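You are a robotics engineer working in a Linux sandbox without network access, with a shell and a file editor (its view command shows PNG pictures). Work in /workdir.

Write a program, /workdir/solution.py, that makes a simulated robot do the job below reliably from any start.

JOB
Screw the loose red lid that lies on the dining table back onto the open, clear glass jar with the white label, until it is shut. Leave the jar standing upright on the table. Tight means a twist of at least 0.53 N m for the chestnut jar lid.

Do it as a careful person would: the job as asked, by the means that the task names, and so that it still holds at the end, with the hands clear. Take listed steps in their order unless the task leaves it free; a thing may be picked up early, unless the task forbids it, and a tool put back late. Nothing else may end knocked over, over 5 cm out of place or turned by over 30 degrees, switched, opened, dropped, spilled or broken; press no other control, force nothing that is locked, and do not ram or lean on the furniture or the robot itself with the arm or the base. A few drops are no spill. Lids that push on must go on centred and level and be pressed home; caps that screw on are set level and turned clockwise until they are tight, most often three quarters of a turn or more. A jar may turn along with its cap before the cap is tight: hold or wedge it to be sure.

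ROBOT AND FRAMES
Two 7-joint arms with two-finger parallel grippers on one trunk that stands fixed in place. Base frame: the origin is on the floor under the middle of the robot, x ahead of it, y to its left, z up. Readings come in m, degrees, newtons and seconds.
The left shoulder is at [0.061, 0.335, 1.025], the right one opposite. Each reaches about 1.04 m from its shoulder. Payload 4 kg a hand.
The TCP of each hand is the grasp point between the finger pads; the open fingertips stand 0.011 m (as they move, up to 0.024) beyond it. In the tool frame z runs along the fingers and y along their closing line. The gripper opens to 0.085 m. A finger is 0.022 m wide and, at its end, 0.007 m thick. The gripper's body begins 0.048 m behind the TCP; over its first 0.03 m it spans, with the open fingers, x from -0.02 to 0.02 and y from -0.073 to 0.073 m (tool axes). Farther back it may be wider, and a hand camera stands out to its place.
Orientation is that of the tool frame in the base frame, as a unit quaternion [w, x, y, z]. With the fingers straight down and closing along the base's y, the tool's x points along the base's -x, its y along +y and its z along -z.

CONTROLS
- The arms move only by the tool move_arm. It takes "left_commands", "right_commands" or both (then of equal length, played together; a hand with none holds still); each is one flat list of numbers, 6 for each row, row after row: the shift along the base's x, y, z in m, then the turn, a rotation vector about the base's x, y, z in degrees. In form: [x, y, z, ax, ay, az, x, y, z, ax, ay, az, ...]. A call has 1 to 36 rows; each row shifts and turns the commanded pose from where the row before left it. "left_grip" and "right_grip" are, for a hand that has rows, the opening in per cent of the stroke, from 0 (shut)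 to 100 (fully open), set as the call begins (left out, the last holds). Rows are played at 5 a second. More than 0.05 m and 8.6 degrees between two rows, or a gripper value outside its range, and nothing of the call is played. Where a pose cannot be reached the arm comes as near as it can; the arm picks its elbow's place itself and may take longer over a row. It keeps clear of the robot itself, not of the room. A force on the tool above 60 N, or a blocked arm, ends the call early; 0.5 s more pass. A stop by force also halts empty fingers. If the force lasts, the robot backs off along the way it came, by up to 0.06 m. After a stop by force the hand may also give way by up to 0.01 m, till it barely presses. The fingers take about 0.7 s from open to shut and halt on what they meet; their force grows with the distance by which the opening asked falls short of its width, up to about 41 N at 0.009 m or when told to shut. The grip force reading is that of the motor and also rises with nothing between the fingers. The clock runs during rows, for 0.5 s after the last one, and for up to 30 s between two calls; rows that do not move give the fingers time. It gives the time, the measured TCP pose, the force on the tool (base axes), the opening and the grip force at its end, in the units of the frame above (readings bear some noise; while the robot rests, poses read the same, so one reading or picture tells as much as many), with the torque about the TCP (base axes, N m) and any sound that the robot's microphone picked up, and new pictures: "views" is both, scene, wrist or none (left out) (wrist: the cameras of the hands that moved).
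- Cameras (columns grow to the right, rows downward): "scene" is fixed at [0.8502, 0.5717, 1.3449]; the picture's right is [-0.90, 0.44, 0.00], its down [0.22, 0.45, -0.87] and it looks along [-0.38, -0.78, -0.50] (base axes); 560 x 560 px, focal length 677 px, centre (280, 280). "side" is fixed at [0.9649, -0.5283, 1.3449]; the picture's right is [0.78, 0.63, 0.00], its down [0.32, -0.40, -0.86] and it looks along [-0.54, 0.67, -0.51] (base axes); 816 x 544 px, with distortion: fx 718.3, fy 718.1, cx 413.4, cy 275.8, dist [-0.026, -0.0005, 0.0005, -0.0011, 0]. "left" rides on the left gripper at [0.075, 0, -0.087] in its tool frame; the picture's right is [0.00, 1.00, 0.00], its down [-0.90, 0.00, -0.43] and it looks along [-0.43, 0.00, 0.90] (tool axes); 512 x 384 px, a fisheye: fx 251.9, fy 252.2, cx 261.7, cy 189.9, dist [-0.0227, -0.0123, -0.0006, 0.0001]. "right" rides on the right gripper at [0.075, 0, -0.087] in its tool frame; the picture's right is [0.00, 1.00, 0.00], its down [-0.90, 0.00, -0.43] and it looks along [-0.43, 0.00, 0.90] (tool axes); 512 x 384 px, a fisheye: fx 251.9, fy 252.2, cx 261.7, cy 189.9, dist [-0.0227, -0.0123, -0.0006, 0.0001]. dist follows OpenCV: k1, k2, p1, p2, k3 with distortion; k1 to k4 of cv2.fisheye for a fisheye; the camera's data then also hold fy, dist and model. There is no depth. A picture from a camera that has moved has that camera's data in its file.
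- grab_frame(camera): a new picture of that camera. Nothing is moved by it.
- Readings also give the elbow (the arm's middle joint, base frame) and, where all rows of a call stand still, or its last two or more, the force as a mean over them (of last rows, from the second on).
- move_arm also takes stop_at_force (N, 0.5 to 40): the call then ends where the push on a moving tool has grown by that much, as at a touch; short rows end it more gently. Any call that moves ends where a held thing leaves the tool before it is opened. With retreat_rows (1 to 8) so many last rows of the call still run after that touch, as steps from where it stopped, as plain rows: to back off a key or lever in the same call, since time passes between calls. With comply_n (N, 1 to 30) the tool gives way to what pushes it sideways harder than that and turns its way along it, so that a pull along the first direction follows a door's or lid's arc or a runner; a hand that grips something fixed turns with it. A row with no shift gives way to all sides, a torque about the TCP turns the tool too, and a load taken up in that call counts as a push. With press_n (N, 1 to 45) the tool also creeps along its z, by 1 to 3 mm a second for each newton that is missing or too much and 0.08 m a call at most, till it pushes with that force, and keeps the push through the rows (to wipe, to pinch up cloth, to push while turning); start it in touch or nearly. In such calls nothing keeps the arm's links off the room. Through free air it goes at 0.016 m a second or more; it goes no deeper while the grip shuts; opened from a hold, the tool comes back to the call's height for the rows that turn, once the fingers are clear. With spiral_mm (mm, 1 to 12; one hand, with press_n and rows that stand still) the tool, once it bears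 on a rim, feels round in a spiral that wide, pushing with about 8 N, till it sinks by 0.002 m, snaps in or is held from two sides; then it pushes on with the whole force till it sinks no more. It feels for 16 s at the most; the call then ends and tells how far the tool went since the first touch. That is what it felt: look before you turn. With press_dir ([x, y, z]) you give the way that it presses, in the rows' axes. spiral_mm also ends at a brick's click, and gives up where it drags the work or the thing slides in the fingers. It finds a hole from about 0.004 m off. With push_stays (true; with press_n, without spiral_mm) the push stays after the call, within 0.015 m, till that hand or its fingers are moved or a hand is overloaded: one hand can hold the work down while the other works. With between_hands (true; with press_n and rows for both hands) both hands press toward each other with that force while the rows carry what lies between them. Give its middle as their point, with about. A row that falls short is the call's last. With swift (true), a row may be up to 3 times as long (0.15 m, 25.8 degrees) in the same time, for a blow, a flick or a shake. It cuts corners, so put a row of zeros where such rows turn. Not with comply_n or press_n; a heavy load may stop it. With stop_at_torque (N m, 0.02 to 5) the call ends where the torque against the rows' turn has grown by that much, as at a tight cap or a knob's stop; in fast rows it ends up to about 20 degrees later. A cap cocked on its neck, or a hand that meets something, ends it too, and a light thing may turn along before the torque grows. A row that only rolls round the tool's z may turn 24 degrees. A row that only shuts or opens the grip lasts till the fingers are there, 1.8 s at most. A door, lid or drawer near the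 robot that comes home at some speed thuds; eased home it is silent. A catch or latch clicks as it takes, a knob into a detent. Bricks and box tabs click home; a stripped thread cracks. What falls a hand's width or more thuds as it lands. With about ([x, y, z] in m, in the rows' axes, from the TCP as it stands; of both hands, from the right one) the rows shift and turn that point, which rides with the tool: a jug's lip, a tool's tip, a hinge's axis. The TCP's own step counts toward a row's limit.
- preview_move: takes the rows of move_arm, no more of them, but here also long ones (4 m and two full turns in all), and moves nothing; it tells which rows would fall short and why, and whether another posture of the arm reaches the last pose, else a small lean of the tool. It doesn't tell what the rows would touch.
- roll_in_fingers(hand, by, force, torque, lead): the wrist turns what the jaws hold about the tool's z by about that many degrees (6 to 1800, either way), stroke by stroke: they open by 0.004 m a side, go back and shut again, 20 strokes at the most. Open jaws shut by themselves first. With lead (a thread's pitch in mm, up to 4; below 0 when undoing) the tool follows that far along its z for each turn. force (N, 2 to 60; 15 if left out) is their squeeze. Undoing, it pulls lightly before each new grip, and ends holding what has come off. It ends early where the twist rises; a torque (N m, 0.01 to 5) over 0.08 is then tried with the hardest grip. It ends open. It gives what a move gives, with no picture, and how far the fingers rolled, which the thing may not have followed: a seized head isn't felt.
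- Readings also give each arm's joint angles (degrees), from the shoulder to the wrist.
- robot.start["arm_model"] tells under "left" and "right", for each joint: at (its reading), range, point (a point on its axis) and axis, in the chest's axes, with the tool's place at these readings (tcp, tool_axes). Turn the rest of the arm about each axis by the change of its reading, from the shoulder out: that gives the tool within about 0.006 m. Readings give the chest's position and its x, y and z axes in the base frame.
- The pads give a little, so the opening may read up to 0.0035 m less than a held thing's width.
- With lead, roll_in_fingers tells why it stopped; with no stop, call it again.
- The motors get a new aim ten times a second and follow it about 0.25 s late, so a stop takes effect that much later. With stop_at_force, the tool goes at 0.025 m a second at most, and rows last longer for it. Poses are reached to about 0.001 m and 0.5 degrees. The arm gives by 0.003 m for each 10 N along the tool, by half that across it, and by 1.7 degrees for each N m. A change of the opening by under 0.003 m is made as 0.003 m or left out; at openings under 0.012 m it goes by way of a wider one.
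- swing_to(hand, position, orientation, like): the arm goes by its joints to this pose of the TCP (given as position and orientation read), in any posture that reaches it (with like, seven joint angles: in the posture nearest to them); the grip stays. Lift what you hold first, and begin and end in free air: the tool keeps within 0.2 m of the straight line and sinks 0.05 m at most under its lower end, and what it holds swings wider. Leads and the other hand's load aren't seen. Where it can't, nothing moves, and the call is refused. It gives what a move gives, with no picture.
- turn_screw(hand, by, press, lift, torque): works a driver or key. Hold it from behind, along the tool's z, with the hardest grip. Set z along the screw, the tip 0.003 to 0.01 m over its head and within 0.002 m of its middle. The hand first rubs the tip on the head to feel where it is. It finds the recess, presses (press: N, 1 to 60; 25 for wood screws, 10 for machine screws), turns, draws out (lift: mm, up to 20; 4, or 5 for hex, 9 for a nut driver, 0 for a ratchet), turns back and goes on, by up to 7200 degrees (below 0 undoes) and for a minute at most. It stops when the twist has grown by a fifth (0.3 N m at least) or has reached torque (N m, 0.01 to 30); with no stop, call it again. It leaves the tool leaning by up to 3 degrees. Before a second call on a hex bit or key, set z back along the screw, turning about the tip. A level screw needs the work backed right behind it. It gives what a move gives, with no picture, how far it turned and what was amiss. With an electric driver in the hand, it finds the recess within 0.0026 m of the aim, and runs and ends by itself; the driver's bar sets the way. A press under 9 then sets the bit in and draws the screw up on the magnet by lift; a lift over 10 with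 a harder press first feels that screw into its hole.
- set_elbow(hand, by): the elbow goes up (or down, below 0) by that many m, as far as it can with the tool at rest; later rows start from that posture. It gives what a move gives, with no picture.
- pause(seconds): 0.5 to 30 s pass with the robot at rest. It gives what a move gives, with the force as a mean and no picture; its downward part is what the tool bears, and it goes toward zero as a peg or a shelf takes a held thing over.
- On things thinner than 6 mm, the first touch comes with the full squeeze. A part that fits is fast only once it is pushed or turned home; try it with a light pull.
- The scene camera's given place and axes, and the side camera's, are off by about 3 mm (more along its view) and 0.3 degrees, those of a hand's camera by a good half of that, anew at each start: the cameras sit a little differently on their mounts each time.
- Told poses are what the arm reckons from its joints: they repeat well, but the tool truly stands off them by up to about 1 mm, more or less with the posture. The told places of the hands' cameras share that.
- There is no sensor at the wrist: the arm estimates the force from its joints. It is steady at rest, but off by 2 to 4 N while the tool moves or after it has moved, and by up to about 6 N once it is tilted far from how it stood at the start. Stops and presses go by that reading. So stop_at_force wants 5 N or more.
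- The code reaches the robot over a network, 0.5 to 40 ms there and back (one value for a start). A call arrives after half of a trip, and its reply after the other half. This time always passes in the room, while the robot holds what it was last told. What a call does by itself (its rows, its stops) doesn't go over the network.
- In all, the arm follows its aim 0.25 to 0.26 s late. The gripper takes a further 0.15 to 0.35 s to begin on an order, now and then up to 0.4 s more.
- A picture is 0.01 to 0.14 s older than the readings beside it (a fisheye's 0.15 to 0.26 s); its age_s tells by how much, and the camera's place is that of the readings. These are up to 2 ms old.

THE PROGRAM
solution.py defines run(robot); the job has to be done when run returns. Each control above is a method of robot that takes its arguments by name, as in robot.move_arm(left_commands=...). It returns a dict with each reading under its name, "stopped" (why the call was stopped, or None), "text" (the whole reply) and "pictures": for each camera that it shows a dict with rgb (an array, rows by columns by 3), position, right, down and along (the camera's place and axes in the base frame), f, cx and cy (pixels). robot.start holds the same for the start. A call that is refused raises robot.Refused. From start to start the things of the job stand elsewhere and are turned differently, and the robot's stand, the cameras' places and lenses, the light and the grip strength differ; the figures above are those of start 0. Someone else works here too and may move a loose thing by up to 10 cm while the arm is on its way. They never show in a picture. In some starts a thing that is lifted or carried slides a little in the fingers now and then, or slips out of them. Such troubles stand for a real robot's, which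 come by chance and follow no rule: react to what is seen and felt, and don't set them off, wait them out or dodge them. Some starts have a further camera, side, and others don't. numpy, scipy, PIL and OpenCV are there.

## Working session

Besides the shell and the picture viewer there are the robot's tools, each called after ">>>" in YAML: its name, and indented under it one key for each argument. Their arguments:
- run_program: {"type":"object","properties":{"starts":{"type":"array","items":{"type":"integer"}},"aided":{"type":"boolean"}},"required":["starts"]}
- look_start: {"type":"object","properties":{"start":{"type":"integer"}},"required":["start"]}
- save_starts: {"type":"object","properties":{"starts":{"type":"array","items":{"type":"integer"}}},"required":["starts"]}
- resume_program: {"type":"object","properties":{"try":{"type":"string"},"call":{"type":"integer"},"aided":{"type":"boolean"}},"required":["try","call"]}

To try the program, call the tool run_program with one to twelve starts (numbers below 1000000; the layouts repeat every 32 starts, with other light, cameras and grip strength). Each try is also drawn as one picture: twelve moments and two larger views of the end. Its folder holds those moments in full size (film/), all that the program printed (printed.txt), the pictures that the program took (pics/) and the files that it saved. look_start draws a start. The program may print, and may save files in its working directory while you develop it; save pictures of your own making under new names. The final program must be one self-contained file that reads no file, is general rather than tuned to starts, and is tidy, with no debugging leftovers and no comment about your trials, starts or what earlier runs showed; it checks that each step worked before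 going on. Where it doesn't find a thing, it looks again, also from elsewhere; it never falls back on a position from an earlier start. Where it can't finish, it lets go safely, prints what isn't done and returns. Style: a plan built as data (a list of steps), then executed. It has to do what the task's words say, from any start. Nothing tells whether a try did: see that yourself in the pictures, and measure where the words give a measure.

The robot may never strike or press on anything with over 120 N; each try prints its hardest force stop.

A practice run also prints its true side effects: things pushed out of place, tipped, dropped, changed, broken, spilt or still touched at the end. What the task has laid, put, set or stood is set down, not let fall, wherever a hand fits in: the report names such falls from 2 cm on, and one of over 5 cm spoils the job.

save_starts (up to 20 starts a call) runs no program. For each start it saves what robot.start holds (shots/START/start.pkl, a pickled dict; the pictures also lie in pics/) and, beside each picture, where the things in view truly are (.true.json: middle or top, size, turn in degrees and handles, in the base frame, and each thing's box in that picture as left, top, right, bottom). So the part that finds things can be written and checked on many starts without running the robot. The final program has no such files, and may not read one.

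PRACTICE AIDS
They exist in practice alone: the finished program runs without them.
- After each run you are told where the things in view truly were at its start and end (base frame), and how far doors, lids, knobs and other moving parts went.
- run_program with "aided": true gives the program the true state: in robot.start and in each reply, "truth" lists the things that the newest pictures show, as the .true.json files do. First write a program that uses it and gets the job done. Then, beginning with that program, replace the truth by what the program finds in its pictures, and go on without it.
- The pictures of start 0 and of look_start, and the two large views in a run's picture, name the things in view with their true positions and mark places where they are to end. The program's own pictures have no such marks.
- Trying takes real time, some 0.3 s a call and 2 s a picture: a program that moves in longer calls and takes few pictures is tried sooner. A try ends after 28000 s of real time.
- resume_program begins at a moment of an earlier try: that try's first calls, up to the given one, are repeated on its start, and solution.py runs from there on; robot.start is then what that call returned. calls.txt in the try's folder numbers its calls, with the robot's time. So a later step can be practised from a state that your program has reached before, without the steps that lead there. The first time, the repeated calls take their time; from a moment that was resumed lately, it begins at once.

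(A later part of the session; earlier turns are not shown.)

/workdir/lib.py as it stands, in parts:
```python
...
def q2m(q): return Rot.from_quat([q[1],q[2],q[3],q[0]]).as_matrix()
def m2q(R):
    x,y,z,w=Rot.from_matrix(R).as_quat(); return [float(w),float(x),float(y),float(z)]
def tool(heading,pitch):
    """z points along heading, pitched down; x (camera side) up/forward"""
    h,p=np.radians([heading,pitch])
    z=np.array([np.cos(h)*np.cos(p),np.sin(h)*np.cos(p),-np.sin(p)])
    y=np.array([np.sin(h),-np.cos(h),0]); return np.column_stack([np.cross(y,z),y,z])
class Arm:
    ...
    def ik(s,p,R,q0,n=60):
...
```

>>> resume_program:
  try: "004_start0"
  call: 33
  aided: true

```text
start 0: the program ran to its end; ended at 113 s after 53 calls; force stops 0; side effects: nut jar was pushed out of place; nut jar is still touched; nut jar/cap is still touched; picture: runs/005_start0/film.png
truly, at the start (base frame, m): chestnut jar middle [0.765, -0.018, 0.8], turned -121.0 degrees; chestnut jar lid middle [0.707, 0.071, 0.757], turned -45.0 degrees
truly, at the end (base frame, m): chestnut jar middle [0.646, 0.134, 0.8], turned -113.0 degrees; chestnut jar lid middle [0.642, 0.134, 0.862], turned -45.0 degrees; cartridge lock lever middle [0.852, 0.253, 0.808], slid to 0.0 (shut 0.0, open 0.024); table stove knob middle [0.902, 0.209, 0.798], turned to 0.0 degrees (shut 0.0, open 140.0); side dish middle [0.969, 0.078, 0.762], turned -45.0 degrees; table gas stove middle [0.919, 0.396, 0.806], turned -45.0 degrees; noodle pot middle [0.886, 0.429, 0.902], turned -45.0 degrees; cartridge cover middle [1.013, 0.319, 0.842], turned to -0.0 degrees (shut 0.0, open 110.0); tea cup middle [1.071, 0.173, 0.781], turned -45.0 degrees; gas cartridge middle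 [1.022, 0.328, 0.799], turned -45.0 degrees
truly, parts that move: cartridge lock lever slides from 0 (shut) to 24 (open) mm: 0 at the start, 0 to 0 on the way, 0 at the end; table stove knob turns from 0 (shut) to 140 (open) degrees: 0 at the start, 0 to 0 on the way, 0 at the end; cartridge cover turns from 0 (shut) to 110 (open) degrees: -0 at the start, -0 to -0 on the way, -0 at the end
      {'name': 'chestnut jar', 'centre': [0.647, 0.134, 0.8], 'yaw': -113.0, 'tilt': 0, 'foot_top_z': [0.75, 0.851]}
      {'name': 'chestnut jar lid', 'centre': [0.649, 0.13, 0.857], 'yaw': -45.0, 'tilt': 0, 'foot_top_z': [0.85, 0.864]}
 t=102.0 left p=[0.6516, 0.1356, 0.8734] z=[-0.    -0.004 -1.   ] x=[ 0.71  0.71 -0.  ] F=[-1.5, -0.5, -2.8] T=[0.1, -0.26, -0.25] w=0.0703 g=40.4 q=[23.7, 51.1, 13.3, 59.4, -11.2, 70.6, -56.6] stop=None
OFFSET -0.003
 t=102.9 left p=[0.6447, 0.1336, 0.8736] z=[ 0.006  0.002 -1.   ] x=[0.7  0.71 0.01] F=[0.2, 1.5, -3.7] T=[-0.11, 0.0, -0.13] w=0.0703 g=40.5 q=[24.7, 50.1, 13.6, 61.4, -10.8, 69.4, -57.2] stop=None
 t=104.2 left p=[0.6444, 0.1335, 0.872] z=[ 0.006  0.002 -1.   ] x=[0.7  0.71 0.01] F=[-0.2, 1.1, -1.5] T=[-0.14, -0.17, -0.09] w=0.0703 g=40.7 q=[24.7, 50.2, 13.6, 61.5, -10.9, 69.2, -57.2] stop=None
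 t=105.5 left p=[0.6442, 0.1332, 0.8701] z=[ 0.006  0.002 -1.   ] x=[0.7  0.71 0.01] F=[0.4, 0.0, -1.1] T=[0.07, -0.19, 0.1] w=0.0703 g=41.0 q=[24.7, 50.3, 13.5, 61.7, -10.9, 68.9, -57.1] stop=None
 t=106.8 left p=[0.6441, 0.1334, 0.868] z=[ 0.006  0.002 -1.   ] x=[0.7  0.71 0.01] F=[0.4, -0.3, -0.9] T=[0.14, -0.07, 0.11] w=0.0703 g=40.7 q=[24.7, 50.4, 13.5, 61.9, -10.9, 68.6, -57.1] stop=None
 t=108.2 left p=[0.6441, 0.1328, 0.8665] z=[ 0.007  0.003 -1.   ] x=[0.71 0.71 0.01] F=[-0.1, -0.9, -0.4] T=[0.1, -0.19, -0.17] w=0.0703 g=40.4 q=[24.8, 50.4, 13.5, 62.2, -10.9, 68.2, -57.1] stop=None
 t=109.5 left p=[0.6445, 0.1334, 0.8643] z=[ 0.006  0.002 -1.   ] x=[0.71 0.71 0.01] F=[-1.8, -0.6, 0.8] T=[0.2, -0.46, 0.01] w=0.0703 g=40.6 q=[24.7, 50.6, 13.5, 62.2, -10.9, 68.1, -57.1] stop=None
 t=110.8 left p=[0.6441, 0.1332, 0.8636] z=[ 0.006  0.    -1.   ] x=[0.71 0.71 0.  ] F=[-1.9, 1.5, 2.2] T=[-0.15, -0.59, -0.06] w=0.0703 g=40.2 q=[24.7, 50.6, 13.5, 62.3, -11.0, 67.9, -57.0] stop=None
 t=112.1 left p=[0.6444, 0.1328, 0.8633] z=[ 0.01   0.002 -1.   ] x=[0.7  0.71 0.01] F=[-2.3, -0.6, 6.0] T=[0.28, -0.53, -0.05] w=0.0703 g=40.3 q=[24.8, 50.6, 13.5, 62.5, -10.9, 67.7, -57.0] stop=None
      {'name': 'chestnut jar', 'centre': [0.646, 0.133, 0.8], 'yaw': -113.0, 'tilt': 0, 'foot_top_z': [0.75, 0.851]}
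      {'name': 'chestnut jar lid', 'centre': [0.643, 0.132, 0.853], 'yaw': -45.0, 'tilt': 8, 'foot_top_z': [0.842, 0.865]}
 t=113.2 left p=[0.6441, 0.1345, 0.8721] z=[-0.003  0.001 -1.   ] x=[ 0.7   0.71 -0.  ] F=[-1.6, -0.1, -2.8] T=[-0.06, -0.3, -0.12] w=0.0703 g=40.6 q=[24.3, 50.3, 13.4, 61.2, -11.0, 69.8, -56.9] stop=None
```

```bash
cd /workdir; sed -e 's/ x=\[[^]]*\]//; s/ q=\[[^]]*\]//; s/ stop=None//; s/ g=[0-9.]*//' runs/005_start0/printed.txt | head -62 | cut -c1-170
```

```text
 t=57.3 left p=[0.64, 0.1298, 0.8781] z=[-0.    -0.004 -1.   ] F=[-0.3, -1.8, -2.7] T=[0.24, -0.13, -0.1] w=0.0703
grip t=59.3 right p=[0.6405, 0.1329, 0.8036] z=[ 0.692  0.702 -0.167] F=[3.1, -2.2, -1.6] T=[-0.07, -0.17, 0.4] w=0.0851
 t=59.3 right p=[0.6405, 0.1329, 0.8036] z=[ 0.692  0.702 -0.167] F=[3.1, -2.2, -1.6] T=[-0.07, -0.17, 0.4] w=0.0851
      {'name': 'chestnut jar', 'centre': [0.644, 0.135, 0.8], 'yaw': -111.0, 'tilt': 0, 'foot_top_z': [0.75, 0.85]}
      {'name': 'chestnut jar lid', 'centre': [0.639, 0.13, 0.867], 'yaw': -45.0, 'tilt': 0, 'foot_top_z': [0.859, 0.874]}
 t=60.0 right p=[0.644, 0.1326, 0.7852] z=[ 0.696  0.691 -0.198] F=[0.1, -1.9, 7.5] T=[-0.87, 0.24, 0.17] w=0.0851
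grip t=61.8 right p=[0.6448, 0.1325, 0.785] z=[ 0.697  0.688 -0.201] F=[-3.2, -5.8, 9.7] T=[-1.26, 0.69, 0.08] w=0.0665
      {'name': 'chestnut jar', 'centre': [0.646, 0.134, 0.8], 'yaw': -113.0, 'tilt': 0, 'foot_top_z': [0.75, 0.851]}
      {'name': 'chestnut jar lid', 'centre': [0.639, 0.13, 0.867], 'yaw': -45.0, 'tilt': 0, 'foot_top_z': [0.86, 0.874]}
OFFSET 0.0
 t=63.5 left p=[0.6466, 0.1342, 0.873] z=[-0.    -0.004 -1.   ] F=[-1.8, -0.6, -1.2] T=[0.05, -0.33, -0.16] w=0.0703
 t=64.8 left p=[0.6465, 0.134, 0.8712] z=[-0.    -0.004 -1.   ] F=[-1.4, 0.1, -0.3] T=[-0.1, -0.26, -0.12] w=0.0703
 t=66.2 left p=[0.6467, 0.1354, 0.869] z=[-0.    -0.004 -1.   ] F=[-0.7, -0.7, 0.9] T=[0.09, -0.21, -0.07] w=0.0703
 t=67.5 left p=[0.6465, 0.135, 0.8674] z=[-0.    -0.004 -1.   ] F=[-1.0, -0.7, 1.3] T=[0.15, -0.26, -0.25] w=0.0703
 t=68.8 left p=[0.6462, 0.135, 0.8656] z=[-0.    -0.004 -1.   ] F=[-0.8, -2.0, 0.6] T=[0.31, -0.25, -0.18] w=0.0703
 t=70.1 left p=[0.6461, 0.135, 0.8637] z=[-0.    -0.004 -1.   ] F=[-2.5, 0.0, 0.3] T=[-0.02, -0.44, 0.04] w=0.0703
 t=71.4 left p=[0.6467, 0.1347, 0.8608] z=[-0.    -0.004 -1.   ] F=[-3.3, -0.9, -1.4] T=[0.06, -0.6, -0.01] w=0.0703
 t=72.8 left p=[0.647, 0.1347, 0.8607] z=[-0.001 -0.003 -1.   ] F=[-2.8, 0.7, 2.7] T=[-0.13, -0.57, 0.03] w=0.0703
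 t=74.1 left p=[0.6471, 0.1349, 0.8605] z=[-0.001 -0.003 -1.   ] F=[-1.2, 1.1, 4.7] T=[-0.14, 0.0, -0.06] w=0.0703
 t=75.4 left p=[0.6471, 0.1339, 0.8605] z=[-0.001 -0.003 -1.   ] F=[-5.1, 0.7, 8.2] T=[-0.18, -0.36, -0.09] w=0.0703
      {'name': 'chestnut jar', 'centre': [0.646, 0.133, 0.8], 'yaw': -113.0, 'tilt': 0, 'foot_top_z': [0.75, 0.85]}
      {'name': 'chestnut jar lid', 'centre': [0.646, 0.133, 0.849], 'yaw': -45.0, 'tilt': 0, 'foot_top_z': [0.842, 0.856]}
 t=76.7 left p=[0.6466, 0.1355, 0.8706] z=[ 0.003  0.003 -1.   ] F=[0.7, 1.7, -0.6] T=[-0.26, 0.0, -0.08] w=0.0703
OFFSET 0.002
 t=77.4 left p=[0.6491, 0.1323, 0.8731] z=[ 0.006  0.002 -1.   ] F=[-1.0, 1.6, -2.0] T=[-0.14, -0.27, 0.0] w=0.0703
 t=78.7 left p=[0.649, 0.1329, 0.8706] z=[ 0.006  0.002 -1.   ] F=[-2.4, 0.4, -1.0] T=[0.15, -0.49, 0.03] w=0.0703
 t=80.1 left p=[0.6491, 0.1327, 0.8688] z=[ 0.006  0.002 -1.   ] F=[-2.2, 0.6, -0.1] T=[0.06, -0.37, 0.06] w=0.0703
 t=81.5 left p=[0.6488, 0.1322, 0.8681] z=[ 0.003  0.003 -1.   ] F=[-4.1, -0.7, 6.4] T=[0.06, -0.21, -0.06] w=0.0703
      {'name': 'chestnut jar', 'centre': [0.646, 0.135, 0.8], 'yaw': -113.0, 'tilt': 0, 'foot_top_z': [0.75, 0.85]}
      {'name': 'chestnut jar lid', 'centre': [0.648, 0.132, 0.857], 'yaw': -45.0, 'tilt': 1, 'foot_top_z': [0.85, 0.865]}
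 t=82.5 left p=[0.6486, 0.1347, 0.8758] z=[-0.002 -0.005 -1.   ] F=[-0.5, 0.4, -0.5] T=[-0.11, -0.07, -0.11] w=0.0703
OFFSET 0.003
 t=83.2 left p=[0.6504, 0.1335, 0.8727] z=[-0.002 -0.005 -1.   ] F=[-0.3, -1.6, -0.3] T=[0.28, -0.11, -0.03] w=0.0703
 t=84.5 left p=[0.6506, 0.1344, 0.8709] z=[ 0.003  0.003 -1.   ] F=[-0.8, -0.6, -0.7] T=[0.08, -0.26, -0.11] w=0.0703
 t=85.8 left p=[0.6509, 0.1342, 0.8689] z=[ 0.003  0.003 -1.   ] F=[-0.5, 0.4, -0.6] T=[0.02, -0.42, 0.04] w=0.0703
 t=87.1 left p=[0.6505, 0.1335, 0.868] z=[ 0.     0.004 -1.   ] F=[-2.2, -0.7, 2.6] T=[0.14, -0.41, 0.1] w=0.0703
 t=88.5 left p=[0.6505, 0.1338, 0.8664] z=[-0.001  0.002 -1.   ] F=[-0.1, -1.8, 1.8] T=[0.05, 0.28, -0.05] w=0.0703
 t=89.8 left p=[0.6504, 0.1341, 0.8646] z=[-0.001  0.002 -1.   ] F=[-1.4, -0.3, 3.3] T=[0.0, -0.32, -0.06] w=0.0703
 t=91.1 left p=[0.6488, 0.1338, 0.8607] z=[ 0.     0.004 -1.   ] F=[-5.1, -1.5, 0.6] T=[0.39, -0.15, 0.12] w=0.0703
 t=92.4 left p=[0.6491, 0.1335, 0.8604] z=[-0.001  0.002 -1.   ] F=[-0.9, 0.6, -3.0] T=[-0.03, -0.2, -0.11] w=0.0703
 t=93.7 left p=[0.6493, 0.1334, 0.8601] z=[ 0.  0. -1.] F=[-6.3, 0.5, 14.1] T=[-0.46, 0.38, 0.01] w=0.0703
      {'name': 'chestnut jar', 'centre': [0.648, 0.133, 0.8], 'yaw': -113.0, 'tilt': 0, 'foot_top_z': [0.75, 0.85]}
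      {'name': 'chestnut jar lid', 'centre': [0.648, 0.133, 0.849], 'yaw': -45.0, 'tilt': 0, 'foot_top_z': [0.842, 0.856]}
 t=95.0 left p=[0.6519, 0.1358, 0.8716] z=[ 0.002  0.005 -1.   ] F=[-0.4, -0.3, -1.2] T=[0.03, -0.13, -0.04] w=0.0703
OFFSET 0.004
 t=95.8 left p=[0.6507, 0.1324, 0.8742] z=[-0.    -0.004 -1.   ] F=[-0.7, 2.3, -2.2] T=[-0.1, -0.1, -0.03] w=0.0703
 t=97.1 left p=[0.6508, 0.1323, 0.8719] z=[-0.    -0.004 -1.   ] F=[-0.9, 1.4, -1.3] T=[-0.08, -0.16, -0.08] w=0.0703
 t=98.4 left p=[0.6505, 0.1323, 0.87] z=[-0.    -0.004 -1.   ] F=[-0.1, 0.3, -0.3] T=[0.1, 0.05, -0.03] w=0.0703
 t=99.7 left p=[0.6507, 0.1325, 0.8685] z=[-0.    -0.004 -1.   ] F=[0.7, 0.4, 0.1] T=[0.04, 0.21, -0.01] w=0.0703
 t=101.0 left p=[0.6499, 0.131, 0.868] z=[-0.003 -0.003 -1.   ] F=[-2.2, -2.8, 10.7] T=[0.06, 0.3, -0.04] w=0.0703
      {'name': 'chestnut jar', 'centre': [0.647, 0.134, 0.8], 'yaw': -113.0, 'tilt': 0, 'foot_top_z': [0.75, 0.851]}
      {'name': 'chestnut jar lid', 'centre': [0.649, 0.13, 0.857], 'yaw': -45.0, 'tilt': 0, 'foot_top_z': [0.85, 0.864]}
 t=102.0 left p=[0.6516, 0.1356, 0.8734] z=[-0.    -0.004 -1.   ] F=[-1.5, -0.5, -2.8] T=[0.1, -0.26, -0.25] w=0.0703
OFFSET -0.003
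 t=102.9 left p=[0.6447, 0.1336, 0.8736] z=[ 0.006  0.002 -1.   ] F=[0.2, 1.5, -3.7] T=[-0.11, 0.0, -0.13] w=0.0703
 t=104.2 left p=[0.6444, 0.1335, 0.872] z=[ 0.006  0.002 -1.   ] F=[-0.2, 1.1, -1.5] T=[-0.14, -0.17, -0.09] w=0.0703
 t=105.5 left p=[0.6442, 0.1332, 0.8701] z=[ 0.006  0.002 -1.   ] F=[0.4, 0.0, -1.1] T=[0.07, -0.19, 0.1] w=0.0703
 t=106.8 left p=[0.6441, 0.1334, 0.868] z=[ 0.006  0.002 -1.   ] F=[0.4, -0.3, -0.9] T=[0.14, -0.07, 0.11] w=0.0703
 t=108.2 left p=[0.6441, 0.1328, 0.8665] z=[ 0.007  0.003 -1.   ] F=[-0.1, -0.9, -0.4] T=[0.1, -0.19, -0.17] w=0.0703
 t=109.5 left p=[0.6445, 0.1334, 0.8643] z=[ 0.006  0.002 -1.   ] F=[-1.8, -0.6, 0.8] T=[0.2, -0.46, 0.01] w=0.0703
 t=110.8 left p=[0.6441, 0.1332, 0.8636] z=[ 0.006  0.    -1.   ] F=[-1.9, 1.5, 2.2] T=[-0.15, -0.59, -0.06] w=0.0703
 t=112.1 left p=[0.6444, 0.1328, 0.8633] z=[ 0.01   0.002 -1.   ] F=[-2.3, -0.6, 6.0] T=[0.28, -0.53, -0.05] w=0.0703
```

```bash
cd /workdir; cat > explib.py <<'E'

np.set_printoptions(precision=4,suppress=True,linewidth=200)
class Bot:
    def __init__(s,robot):
        s.r=robot; s.last=robot.start
        if 'left_position' not in s.last: s.last=robot.pause(seconds=0.5)
        s.cmd={h:s.pose(h) for h in ('left','right')}
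    def pose(s,h): return np.array(s.last[h+'_position']),q2m(s.last[h+'_orientation'])
    def show(s,h,tag=''):
        l=s.last; R=s.pose(h)[1]
        print(f"{tag} t={l['clock']:.1f} {h[0]} p={l[h+'_position']} z={R[:2,2].round(3)} hd={np.degrees(np.arctan2(R[0,1],-R[1,1])):.1f} F={l[h+'_wrist_force']} T={l[h+'_ft_torque']} w={l[h+'_width']}", (l['stopped'] or '')[:110], l.get('sound',''))
    def go(s,h,p,R=None,grip=None,step=0.04,turn=8,tag='',**kw):
        p0,R0=s.cmd[h]; R=R0 if R is None else R
        d=np.asarray(p)-p0; w=np.degrees(Rot.from_matrix(R@R0.T).as_rotvec())
        n=max(1,int(np.ceil(max(np.linalg.norm(d)/step,np.linalg.norm(w)/turn))))
        s.rows(h,[np.r_[d,w]/n]*n,grip,tag,**kw)
    def rows(s,h,rows,grip=None,tag='',**kw):
        if grip is not None: kw[h+'_grip']=grip
        for i in range(0,len(rows),36):
            s.last=s.r.move_arm(**{h+'_commands':[float(x) for r in rows[i:i+36] for x in r]},**kw)
        t=np.sum(rows,0); p,R=s.cmd[h]
        s.cmd[h]=(p+t[:3],Rot.from_rotvec(np.radians(t[3:])).as_matrix()@R)
        if s.last['stopped'] or 'press_n' in kw: s.cmd[h]=s.pose(h)
        if tag is not None: s.show(h,tag)
    def grip(s,h,g,tag='grip'): s.rows(h,[[0]*6],g,tag)
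    def swing(s,h,p,R,like=None,tag='swing'):
        kw={} if like is None else dict(like=[float(x) for x in like])
        s.last=s.r.swing_to(hand=h,position=[float(x) for x in p],orientation=m2q(R),**kw); s.show(h,tag); s.cmd[h]=(np.array(p),R)
    def pic(s,*cams):
        for c in cams:
            r=s.r.grab_frame(camera=c)
        return r
def tr(r):
    o={}; out=[]
    for t in r.get('truth') or []:
        if t['name'] in ('chestnut jar','chestnut jar lid'): out.append(f"{t['name'][9:]} {t['centre']} yaw {t['yaw']} tilt {t['tilt']} z {t['foot_top_z']}"); o[t['name'][9:]]=np.array(t['centre'])
    print('     ',' | '.join(out))
    return o
E
cat > exp.py <<'E'
def run(robot):
    b=Bot(robot)
    t=tr(robot.start); jar=t['jar']; lid=t['jar lid']
    RA=Arm(robot.start,'right'); LA=Arm(robot.start,'left')
    RL=tool(-30,90)
    p=lid+[-0.05,0,0.2]; q,e=LA.ik(p,RL,[20,40,0,70,0,70,0])
    b.swing('left',p,RL,q)
    b.go('left',lid+[0,0,0.04],RL)
    b.go('left',np.r_[lid[:2],0.769],RL,step=0.005)
    b.grip('left',0); tr(b.pic('left'))
    b.go('left',b.pose('left')[0]+[0,0,0.02])
    b.go('left',[0.55,0.27,0.80],tool(45,90))
    R=tool(25,35); p=jar-0.22*R[:,2]; q,e=RA.ik(p,R,[0,50,0,90,0,-50,0])
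    b.swing('right',p,R,q)
    R=tool(25,10); g=np.r_[jar[:2],0.795]
    b.go('right',g-0.15*R[:,2],R)
    b.go('right',g,R,step=0.02)
    b.grip('right',0); tr(b.pic('right'))
    b.go('right',g+[0,0,0.01],R,step=0.02); tr(b.pic('right'))
    R2=tool(45,10); g2=np.array([0.66,0.10,0.795])
    for k in (1,2,3,4):
        b.go('right',g+(g2-g)*k/4+[0,0,0.01],tool(25+5*k,10),step=0.015); tr(b.pic('right'))
    b.go('right',g2,R2,step=0.003,stop_at_force=8)
    b.grip('right',100); tr(b.pic('right'))
    b.go('right',g2,R2); b.grip('right',0)
    jar=tr(b.pic('right'))['jar']
    RL=tool(45,90)
    b.go('left',[0.55,0.27,0.90],RL)
    b.go('left',np.r_[jar[:2],0.90],RL)
    b.go('left',np.r_[jar[:2],0.874],RL,step=0.005)
    for i in range(3):
        t=tr(b.pic('right')); d=t['jar']-t['jar lid']; d[2]=0
        if np.linalg.norm(d)<0.0005: break
        b.go('left',b.cmd['left'][0]+d)
    b.go('left',b.cmd['left'][0]-[0,0,0.02],step=0.001,stop_at_force=8); tr(b.pic('right'))
    b.grip('left',100); tr(b.pic('right'))
E
cat lib.py explib.py exp.py > solution.py
```

```text
(no output)
```

>>> run_program:
  starts: [0]
  aided: true

```text
start 0: the program ran to its end; ended at 52 s after 38 calls; force stops 0; side effects: nut jar was pushed out of place; nut jar is still touched; picture: runs/006_start0/film.png
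truly, at the start (base frame, m): chestnut jar middle [0.765, -0.018, 0.8], turned -121.0 degrees; chestnut jar lid middle [0.707, 0.071, 0.757], turned -45.0 degrees
truly, at the end (base frame, m): chestnut jar middle [0.664, 0.103, 0.8], turned -111.0 degrees; chestnut jar lid middle [0.664, 0.103, 0.849], turned 30.0 degrees; cartridge lock lever middle [0.852, 0.253, 0.808], slid to 0.0 (shut 0.0, open 0.024); table stove knob middle [0.902, 0.209, 0.798], turned to 0.0 degrees (shut 0.0, open 140.0); side dish middle [0.969, 0.078, 0.762], turned -45.0 degrees; table gas stove middle [0.919, 0.396, 0.806], turned -45.0 degrees; noodle pot middle [0.886, 0.429, 0.902], turned -45.0 degrees; cartridge cover middle [1.013, 0.319, 0.842], turned to -0.0 degrees (shut 0.0, open 110.0); gas cartridge middle [1.022, 0.328, 0.799], turned -45.0 degrees; brass bowl middle [1.096, -0.007, 0.778], turned -45.0 degrees
truly, parts that move: cartridge lock lever slides from 0 (shut) to 24 (open) mm: 0 at the start, 0 to 0 on the way, 0 at the end; table stove knob turns from 0 (shut) to 140 (open) degrees: 0 at the start, 0 to 0 on the way, 0 at the end; cartridge cover turns from 0 (shut) to 110 (open) degrees: -0 at the start, -0 to -0 on the way, -0 at the end
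 w=0.0668  
      jar [0.691, 0.071, 0.8] yaw -116.0 tilt 0 z [0.75, 0.85] | jar lid [0.55, 0.271, 0.788] yaw 30.0 tilt 0 z [0.781, 0.795]
 t=35.9 r p=[0.6612, 0.099, 0.8057] z=[0.698 0.696] hd=44.9 F=[4.6, -4.0, 1.5] T=[-0.33, -0.16, 0.49] w=0.0668  
      jar [0.665, 0.102, 0.8] yaw -111.0 tilt 0 z [0.75, 0.85] | jar lid [0.55, 0.271, 0.788] yaw 30.0 tilt 0 z [0.781, 0.795]
 t=37.2 r p=[0.6609, 0.0992, 0.8056] z=[0.697 0.696] hd=45.0 F=[3.4, -2.8, 0.6] T=[-0.29, -0.27, 0.34] w=0.0668 stopped in row 4 (right hand): the force on the tool changed by as much as was asked; the commanded pose now l 
grip t=38.3 r p=[0.6603, 0.0992, 0.8053] z=[0.697 0.696] hd=45.0 F=[2.4, -1.2, -1.5] T=[-0.29, -0.26, 0.22] w=0.0851  
      jar [0.664, 0.102, 0.8] yaw -111.0 tilt 0 z [0.75, 0.85] | jar lid [0.55, 0.271, 0.788] yaw 30.0 tilt 0 z [0.781, 0.795]
 t=39.0 r p=[0.6594, 0.0998, 0.7949] z=[0.697 0.696] hd=45.0 F=[1.2, -1.6, -0.3] T=[-0.36, -0.19, 0.12] w=0.0851  
grip t=40.7 r p=[0.6595, 0.0996, 0.7952] z=[0.697 0.696] hd=45.0 F=[1.5, -1.6, -0.3] T=[-0.36, -0.19, 0.14] w=0.0668  
      jar [0.664, 0.103, 0.8] yaw -111.0 tilt 0 z [0.75, 0.85] | jar lid [0.55, 0.271, 0.788] yaw 30.0 tilt 0 z [0.781, 0.795]
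 t=41.8 l p=[0.5492, 0.2702, 0.8998] z=[-0.001  0.002] hd=44.7 F=[0.3, 1.2, -1.0] T=[-0.13, 0.0, -0.03] w=0.0703  
 t=43.7 l p=[0.6633, 0.1036, 0.8992] z=[0. 0.] hd=44.7 F=[-1.6, -0.3, -0.7] T=[-0.04, -0.27, 0.11] w=0.0703  
 t=45.4 l p=[0.6633, 0.1033, 0.8736] z=[0. 0.] hd=44.7 F=[-1.6, 0.9, 0.1] T=[-0.12, -0.45, -0.06] w=0.0703  
      jar [0.664, 0.103, 0.8] yaw -111.0 tilt 0 z [0.75, 0.85] | jar lid [0.664, 0.104, 0.862] yaw 30.0 tilt 0 z [0.855, 0.869]
 t=46.1 l p=[0.6638, 0.1018, 0.8742] z=[0. 0.] hd=44.7 F=[-3.1, -0.6, -0.6] T=[0.09, -0.62, -0.01] w=0.0703  
      jar [0.664, 0.103, 0.8] yaw -111.0 tilt 0 z [0.75, 0.85] | jar lid [0.664, 0.103, 0.862] yaw 30.0 tilt 0 z [0.855, 0.869]
 t=50.8 l p=[0.6633, 0.1022, 0.8609] z=[0. 0.] hd=44.7 F=[-2.0, -0.7, -1.8] T=[0.09, -0.28, -0.12] w=0.0703 stopped in row 21 (left hand): the force on the tool changed by as much as was asked; the commanded pose now l 
      jar [0.664, 0.103, 0.8] yaw -111.0 tilt 0 z [0.75, 0.85] | jar lid [0.664, 0.103, 0.849] yaw 30.0 tilt 0 z [0.842, 0.856]
grip t=52.0 l p=[0.6633, 0.1022, 0.8609] z=[0. 0.] hd=44.7 F=[-1.5, -1.1, -2.2] T=[0.11, -0.27, -0.11] w=0.0851  
      jar [0.664, 0.103, 0.8] yaw -111.0 tilt 0 z [0.75, 0.85] | jar lid [0.664, 0.103, 0.849] yaw 30.0 tilt 0 z [0.842, 0.856]
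```

```bash
cd /workdir; d=$(ls -d runs/* | tail -1); head -24 $d/printed.txt | cut -c1-200; tail -2 $d/calls.txt
```

```text
      jar [0.765, -0.018, 0.8] yaw -121.0 tilt 0 z [0.75, 0.85] | jar lid [0.707, 0.071, 0.757] yaw -45.0 tilt 0 z [0.75, 0.764]
swing t=7.9 l p=[0.6568, 0.071, 0.9569] z=[-0.001 -0.004] hd=-30.2 F=[0.1, 0.3, -1.3] T=[0.0, -0.08, -0.06] w=0.0851  
 t=9.6 l p=[0.7067, 0.0714, 0.797] z=[-0.003 -0.003] hd=-30.2 F=[0.0, 1.5, -2.5] T=[-0.29, -0.03, 0.12] w=0.0851  
 t=11.3 l p=[0.7068, 0.0714, 0.7688] z=[-0.001 -0.004] hd=-30.2 F=[-0.6, -0.9, -0.6] T=[-0.02, -0.25, -0.11] w=0.0851  
grip t=13.1 l p=[0.7068, 0.0714, 0.769] z=[-0.001 -0.002] hd=-30.2 F=[-0.7, -0.9, -0.9] T=[0.0, -0.26, -0.11] w=0.0703  
      jar [0.765, -0.018, 0.8] yaw -121.0 tilt 0 z [0.75, 0.85] | jar lid [0.707, 0.071, 0.757] yaw -45.0 tilt 0 z [0.75, 0.764]
 t=14.0 l p=[0.7068, 0.0715, 0.7886] z=[-0.001 -0.002] hd=-30.2 F=[-1.3, -1.0, -0.5] T=[0.11, -0.32, -0.02] w=0.0703  
 t=16.6 l p=[0.5491, 0.2704, 0.8003] z=[0. 0.] hd=44.9 F=[-0.8, -1.4, -1.2] T=[0.34, -0.19, -0.21] w=0.0703  
swing t=24.3 r p=[0.602, -0.0939, 0.9262] z=[0.742 0.343] hd=25.0 F=[0.5, -1.0, -1.3] T=[-0.09, -0.33, 0.21] w=0.0851  
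 t=26.0 r p=[0.6313, -0.0806, 0.8212] z=[0.892 0.416] hd=25.0 F=[1.5, -2.6, -0.2] T=[-0.19, -0.17, 0.35] w=0.0851  
 t=28.1 r p=[0.7653, -0.0176, 0.7941] z=[0.892 0.418] hd=25.1 F=[-1.0, -1.8, -0.4] T=[-0.25, -0.34, 0.04] w=0.0851  
grip t=29.9 r p=[0.7651, -0.0182, 0.7948] z=[0.893 0.415] hd=24.9 F=[-1.2, -0.8, -0.6] T=[-0.26, -0.39, -0.07] w=0.0703  
      jar [0.765, -0.018, 0.8] yaw -121.0 tilt 0 z [0.75, 0.85] | jar lid [0.55, 0.271, 0.788] yaw 30.0 tilt 0 z [0.781, 0.795]
 t=30.8 r p=[0.7648, -0.0182, 0.8045] z=[0.893 0.415] hd=24.9 F=[2.8, -1.3, -3.1] T=[-0.18, -0.42, 0.22] w=0.0703  
      jar [0.765, -0.019, 0.81] yaw -121.0 tilt 0 z [0.76, 0.86] | jar lid [0.55, 0.271, 0.788] yaw 30.0 tilt 0 z [0.781, 0.795]
 t=31.9 r p=[0.7383, 0.0118, 0.8048] z=[0.852 0.492] hd=30.0 F=[2.0, -2.8, -2.1] T=[-0.1, -0.26, 0.42] w=0.0703  
      jar [0.739, 0.011, 0.81] yaw -116.0 tilt 0 z [0.76, 0.86] | jar lid [0.55, 0.271, 0.788] yaw 30.0 tilt 0 z [0.781, 0.795]
 t=33.6 r p=[0.7121, 0.0414, 0.8057] z=[0.807 0.565] hd=35.0 F=[0.2, 0.0, 1.0] T=[-0.22, -0.38, 0.12] w=0.0668  
      jar [0.716, 0.043, 0.8] yaw -121.0 tilt 0 z [0.75, 0.85] | jar lid [0.55, 0.272, 0.788] yaw 30.0 tilt 0 z [0.781, 0.795]
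 t=34.7 r p=[0.6877, 0.0689, 0.8056] z=[0.755 0.633] hd=40.0 F=[3.2, -4.1, 0.5] T=[-0.05, -0.28, 0.35] w=0.0668  
      jar [0.691, 0.071, 0.8] yaw -116.0 tilt 0 z [0.75, 0.85] | jar lid [0.55, 0.271, 0.788] yaw 30.0 tilt 0 z [0.781, 0.795]
 t=35.9 r p=[0.6612, 0.099, 0.8057] z=[0.698 0.696] hd=44.9 F=[4.6, -4.0, 1.5] T=[-0.33, -0.16, 0.49] w=0.0668  
      jar [0.665, 0.102, 0.8] yaw -111.0 tilt 0 z [0.75, 0.85] | jar lid [0.55, 0.271, 0.788] yaw 30.0 tilt 0 z [0.781, 0.795]
 t=37.2 r p=[0.6609, 0.0992, 0.8056] z=[0.697 0.696] hd=45.0 F=[3.4, -2.8, 0.6] T=[-0.29, -0.27, 0.34] w=0.0668 stopped in row 4 (right hand): the force on the tool changed by as much as was asked; th
37 52.0 s move_arm
38 52.0 s grab_frame
```

```bash
cd /workdir; cat > exp.py <<'E'
def run(robot):
    b=Bot(robot)
    p=b.pose('left')[0]
    for k in range(9):
        p=b.pose('left')[0]
        b.go('left',p,tool(85,90),turn=20)
        b.grip('left',0); b.show('right')
        for j in range(2):
            b.rows('left',[[0,0,0,0,0,-5]]*8,press_n=5,stop_at_torque=0.7,tag='turn')
            if b.last['stopped']: break
        st=b.last['stopped']
        if st: print(b.last['text'])
        b.last=robot.pause(seconds=0.5); b.show('left'); b.show('right')
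        tr(b.pic('right'))
        if st: break
        b.grip('left',100)
    b.pic('side','left')
E
cat lib.py explib.py exp.py > solution.py
```

```text
(no output)
```

>>> resume_program:
  try: "006_start0"
  call: 38
  aided: true

```text
start 0: the program ran to its end; ended at 88 s after 28 calls; force stops 0; side effects: nut jar was pushed out of place; nut jar is still touched; nut jar/cap is still touched; picture: runs/007_start0/film.png
truly, at the start (base frame, m): chestnut jar middle [0.765, -0.018, 0.8], turned -121.0 degrees; chestnut jar lid middle [0.707, 0.071, 0.757], turned -45.0 degrees
truly, at the end (base frame, m): chestnut jar middle [0.664, 0.103, 0.8], turned -112.0 degrees; chestnut jar lid middle [0.664, 0.103, 0.846], turned 131.0 degrees; cartridge lock lever middle [0.852, 0.253, 0.808], slid to 0.0 (shut 0.0, open 0.024); table stove knob middle [0.902, 0.209, 0.798], turned to 0.0 degrees (shut 0.0, open 140.0); side dish middle [0.969, 0.078, 0.762], turned -45.0 degrees; table gas stove middle [0.919, 0.396, 0.806], turned -45.0 degrees; noodle pot middle [0.886, 0.429, 0.902], turned -45.0 degrees; cartridge cover middle [1.013, 0.319, 0.842], turned to -0.0 degrees (shut 0.0, open 110.0); tea cup middle [1.071, 0.173, 0.781], turned -45.0 degrees; gas cartridge middle [1.022, 0.328, 0.799], turned -45.0 degrees; brass bowl middle [1.096, -0.007, 0.778], turned -45.0 degrees
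truly, parts that move: cartridge lock lever slides from 0 (shut) to 24 (open) mm: 0 at the start, 0 to 0 on the way, 0 at the end; table stove knob turns from 0 (shut) to 140 (open) degrees: 0 at the start, 0 to 0 on the way, 0 at the end; cartridge cover turns from 0 (shut) to 110 (open) degrees: -0 at the start, -0 to -0 on the way, -0 at the end
] hd=45.2 F=[-2.6, 1.0, 4.1] T=[0.02, -0.43, 0.11] w=0.0703  
turn t=79.7 l p=[0.6633, 0.1034, 0.8523] z=[-0.002 -0.006] hd=5.0 F=[-3.1, 0.4, 5.1] T=[0.15, -0.31, -0.01] w=0.0703  
 t=80.7 l p=[0.6633, 0.1034, 0.8523] z=[ 0.    -0.006] hd=4.9 F=[-2.9, 0.6, 5.0] T=[0.14, -0.31, 0.01] w=0.0703  
 t=80.7 r p=[0.6594, 0.0998, 0.7951] z=[0.698 0.696] hd=44.9 F=[2.9, -2.7, -1.3] T=[-0.09, -0.34, 0.29] w=0.0668  
      jar [0.664, 0.103, 0.8] yaw -111.0 tilt 0 z [0.75, 0.85] | jar lid [0.664, 0.103, 0.847] yaw 150.0 tilt 0 z [0.839, 0.854]
grip t=82.3 l p=[0.6633, 0.1034, 0.8522] z=[ 0.    -0.006] hd=4.9 F=[-1.0, -0.4, -0.2] T=[0.17, -0.27, -0.05] w=0.0847  
 t=84.2 l p=[0.6634, 0.102, 0.8492] z=[-0.004  0.002] hd=85.1 F=[-1.5, 0.1, -1.2] T=[-0.01, -0.31, -0.24] w=0.0847  
grip t=85.8 l p=[0.664, 0.1026, 0.8498] z=[-0.004  0.002] hd=85.1 F=[-0.6, 0.4, 1.2] T=[-0.04, -0.11, -0.06] w=0.0703  
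 t=85.8 r p=[0.6591, 0.0999, 0.7951] z=[0.697 0.696] hd=45.0 F=[1.9, -2.6, -1.3] T=[-0.1, -0.39, 0.36] w=0.0668  
turn t=87.4 l p=[0.664, 0.1022, 0.8496] z=[-0.002  0.003] hd=66.0 F=[-1.8, -0.8, 0.3] T=[0.34, -0.36, -0.41] w=0.0703 stopped in row 5 (left hand): the torque grew by the amount asked; the commanded pose is now the measured one 
clock: 87.4
left_position: [0.664, 0.1022, 0.8496]
left_orientation: [-0.002, 0.839, 0.545, 0.0]
left_wrist_force: [-1.8, -0.8, 0.3]
left_ft_torque: [0.34, -0.36, -0.41]
left_width: 0.0703
left_grasp_force: 40.2
left_joint angles: [40.7, 63.9, 57.9, 54.2, -50.0, 82.6, -62.8]
left_elbow: [0.3542, 0.088, 1.205]
right_position: [0.6594, 0.0994, 0.7951]
right_orientation: [-0.242, 0.709, 0.289, 0.596]
right_wrist_force: [2.1, -2.1, -0.9]
right_ft_torque: [-0.25, -0.22, 0.58]
right_width: 0.0668
right_grasp_force: 40.1
right_joint angles: [24.2, 71.8, -7.4, 101.2, 17.0, -71.2, 4.8]
right_elbow: [0.4269, -0.171, 1.1569]
left joints allow a turn about the tool's z of: [270.0, -110.0]
chest position: [0.0, -0.0001, 1.0248]
chest axes: [[1.0, 0.0, 0.0], [0.0, 1.0, 0.0], [0.0, 0.0, 1.0]]
stopped in row 5 (left hand): the torque grew by the amount asked; the commanded pose is now the measured one
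 t=88.4 l p=[0.664, 0.1024, 0.8496] z=[-0.002  0.003] hd=66.0 F=[-1.5, -0.3, -0.6] T=[0.26, -0.28, -0.26] w=0.0703  
 t=88.4 r p=[0.6593, 0.0996, 0.7951] z=[0.704 0.689] hd=44.4 F=[2.2, -1.3, -1.4] T=[-0.11, -0.31, 0.43] w=0.0668  
      jar [0.664, 0.103, 0.8] yaw -112.0 tilt 0 z [0.75, 0.85] | jar lid [0.664, 0.103, 0.846] yaw 131.0 tilt 0 z [0.839, 0.853]
```

```bash
cd /workdir; d=$(ls -d runs/* | tail -1); head -40 $d/printed.txt | cut -c1-200; tail -2 $d/calls.txt
```

```text
 t=53.2 l p=[0.6633, 0.102, 0.8612] z=[ 0.001 -0.001] hd=85.1 F=[-1.7, 0.6, -0.2] T=[-0.08, -0.11, -0.09] w=0.0851  
grip t=54.8 l p=[0.6641, 0.1026, 0.8615] z=[ 0.003 -0.   ] hd=85.1 F=[-1.2, 0.9, 1.0] T=[-0.22, -0.04, -0.07] w=0.0696  
 t=54.8 r p=[0.6591, 0.0999, 0.7951] z=[0.696 0.697] hd=45.0 F=[1.3, -2.0, -2.4] T=[-0.15, -0.36, 0.24] w=0.0668  
turn t=56.9 l p=[0.6638, 0.1026, 0.8611] z=[ 0.004 -0.   ] hd=45.0 F=[-4.1, -0.2, 3.6] T=[0.14, -0.34, -0.02] w=0.0696  
turn t=59.1 l p=[0.6634, 0.1029, 0.8606] z=[ 0.002 -0.004] hd=5.2 F=[-2.9, 0.2, 3.8] T=[0.05, -0.13, 0.08] w=0.0696  
 t=60.1 l p=[0.6635, 0.103, 0.8606] z=[ 0.004 -0.004] hd=5.2 F=[-2.7, 0.1, 4.0] T=[0.02, -0.1, 0.09] w=0.0696  
 t=60.1 r p=[0.6592, 0.0996, 0.7951] z=[0.698 0.696] hd=44.9 F=[2.4, -3.5, -1.1] T=[-0.15, -0.34, 0.2] w=0.0668  
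      jar [0.664, 0.103, 0.8] yaw -111.0 tilt 0 z [0.75, 0.85] | jar lid [0.664, 0.103, 0.848] yaw -50.0 tilt 0 z [0.841, 0.855]
grip t=61.6 l p=[0.6634, 0.1031, 0.8606] z=[ 0.002 -0.004] hd=5.2 F=[-1.8, -0.1, -1.3] T=[0.02, -0.13, 0.03] w=0.0851  
 t=63.3 l p=[0.6638, 0.1019, 0.8583] z=[-0.    -0.006] hd=85.4 F=[0.6, 0.4, -1.2] T=[-0.17, 0.04, 0.12] w=0.0851  
grip t=65.1 l p=[0.664, 0.1029, 0.8577] z=[-0.004 -0.001] hd=85.1 F=[-1.9, -0.6, -0.1] T=[0.12, -0.53, -0.1] w=0.07  
 t=65.1 r p=[0.6592, 0.0997, 0.7953] z=[0.697 0.696] hd=45.0 F=[1.3, -3.3, -0.3] T=[-0.2, -0.3, 0.29] w=0.0668  
turn t=67.2 l p=[0.6639, 0.1029, 0.8571] z=[-0.002 -0.001] hd=45.0 F=[-2.6, -1.2, 2.9] T=[0.21, -0.24, -0.02] w=0.07  
turn t=69.3 l p=[0.6637, 0.1031, 0.8566] z=[-0.     0.004] hd=4.9 F=[-3.3, 0.0, 4.0] T=[-0.07, -0.21, 0.21] w=0.07  
 t=70.3 l p=[0.6638, 0.1031, 0.8566] z=[0.002 0.004] hd=4.9 F=[-3.3, 0.0, 4.6] T=[-0.07, -0.18, 0.23] w=0.07  
 t=70.3 r p=[0.6594, 0.0995, 0.7951] z=[0.699 0.694] hd=44.8 F=[3.4, -4.6, -0.9] T=[-0.11, -0.34, 0.29] w=0.0668  
      jar [0.664, 0.103, 0.8] yaw -111.0 tilt 0 z [0.75, 0.85] | jar lid [0.664, 0.103, 0.847] yaw -130.0 tilt 0 z [0.84, 0.854]
grip t=71.9 l p=[0.6636, 0.1033, 0.8566] z=[-0.     0.004] hd=4.9 F=[-1.6, -0.4, -1.7] T=[-0.06, -0.23, 0.18] w=0.0847  
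 t=73.8 l p=[0.6636, 0.102, 0.8529] z=[ 0.003 -0.   ] hd=85.1 F=[-1.0, 2.0, -2.2] T=[-0.18, -0.28, -0.04] w=0.0847  
grip t=75.4 l p=[0.664, 0.1024, 0.8531] z=[0.001 0.001] hd=85.1 F=[-0.8, 0.8, 1.7] T=[0.0, -0.46, -0.1] w=0.0703  
 t=75.4 r p=[0.6592, 0.0999, 0.7952] z=[0.696 0.697] hd=45.0 F=[2.2, -2.8, -0.2] T=[-0.16, -0.18, 0.34] w=0.0668  
turn t=77.5 l p=[0.6634, 0.1026, 0.8527] z=[ 0.003 -0.003] hd=45.2 F=[-2.6, 1.0, 4.1] T=[0.02, -0.43, 0.11] w=0.0703  
turn t=79.7 l p=[0.6633, 0.1034, 0.8523] z=[-0.002 -0.006] hd=5.0 F=[-3.1, 0.4, 5.1] T=[0.15, -0.31, -0.01] w=0.0703  
 t=80.7 l p=[0.6633, 0.1034, 0.8523] z=[ 0.    -0.006] hd=4.9 F=[-2.9, 0.6, 5.0] T=[0.14, -0.31, 0.01] w=0.0703  
 t=80.7 r p=[0.6594, 0.0998, 0.7951] z=[0.698 0.696] hd=44.9 F=[2.9, -2.7, -1.3] T=[-0.09, -0.34, 0.29] w=0.0668  
      jar [0.664, 0.103, 0.8] yaw -111.0 tilt 0 z [0.75, 0.85] | jar lid [0.664, 0.103, 0.847] yaw 150.0 tilt 0 z [0.839, 0.854]
grip t=82.3 l p=[0.6633, 0.1034, 0.8522] z=[ 0.    -0.006] hd=4.9 F=[-1.0, -0.4, -0.2] T=[0.17, -0.27, -0.05] w=0.0847  
 t=84.2 l p=[0.6634, 0.102, 0.8492] z=[-0.004  0.002] hd=85.1 F=[-1.5, 0.1, -1.2] T=[-0.01, -0.31, -0.24] w=0.0847  
grip t=85.8 l p=[0.664, 0.1026, 0.8498] z=[-0.004  0.002] hd=85.1 F=[-0.6, 0.4, 1.2] T=[-0.04, -0.11, -0.06] w=0.0703  
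 t=85.8 r p=[0.6591, 0.0999, 0.7951] z=[0.697 0.696] hd=45.0 F=[1.9, -2.6, -1.3] T=[-0.1, -0.39, 0.36] w=0.0668  
turn t=87.4 l p=[0.664, 0.1022, 0.8496] z=[-0.002  0.003] hd=66.0 F=[-1.8, -0.8, 0.3] T=[0.34, -0.36, -0.41] w=0.0703 stopped in row 5 (left hand): the torque grew by the amount asked; the commanded p
clock: 87.4
left_position: [0.664, 0.1022, 0.8496]
left_orientation: [-0.002, 0.839, 0.545, 0.0]
left_wrist_force: [-1.8, -0.8, 0.3]
left_ft_torque: [0.34, -0.36, -0.41]
left_width: 0.0703
left_grasp_force: 40.2
left_joint angles: [40.7, 63.9, 57.9, 54.2, -50.0, 82.6, -62.8]
left_elbow: [0.3542, 0.088, 1.205]
65 88.4 s grab_frame
66 88.5 s grab_frame
```

```bash
cd /workdir; grep -n "" runs/007_start0/calls.txt | sed -n '56,66p'; cat > exp.py <<'E'
def run(robot):
    b=Bot(robot)
    tr(b.pic('right'))
    for k in range(34):
        b.rows('left',[[0,0,0,0,0,-2.0 if k>3 else -3.5],[0]*6,[0]*6,[0]*6],tag=None)
        l=b.last; hd=lambda R: np.degrees(np.arctan2(R[0,1],-R[1,1]))
        t={x['name'][9:]:x for x in b.pic('right')['truth']} if k%2 else None
        extra=[x for x in l['text'].split('\n') if 'sound' in x or 'crack' in x or 'hear' in x]
        print(f"cmd {hd(b.cmd['left'][1]):.1f} L {hd(b.pose('left')[1]):.1f} R {hd(b.pose('right')[1]):.1f} TL {l['left_ft_torque'][2]} TR {l['right_ft_torque'][2]} Fz {l['left_wrist_force'][2]} w {l['left_width']} {l['right_width']}", t and (t['jar']['yaw'],t['jar lid']['yaw'],t['jar lid']['foot_top_z']), extra, l['stopped'] or '')
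E
cat lib.py explib.py exp.py > solution.py
```

```text
56:56 79.7 s move_arm
57:57 80.7 s pause
58:58 80.8 s grab_frame
59:59 82.3 s move_arm
60:60 84.2 s move_arm
61:61 85.8 s move_arm
62:62 87.4 s move_arm
63:63 88.4 s pause
64:64 88.4 s grab_frame
65:65 88.4 s grab_frame
66:66 88.5 s grab_frame
```

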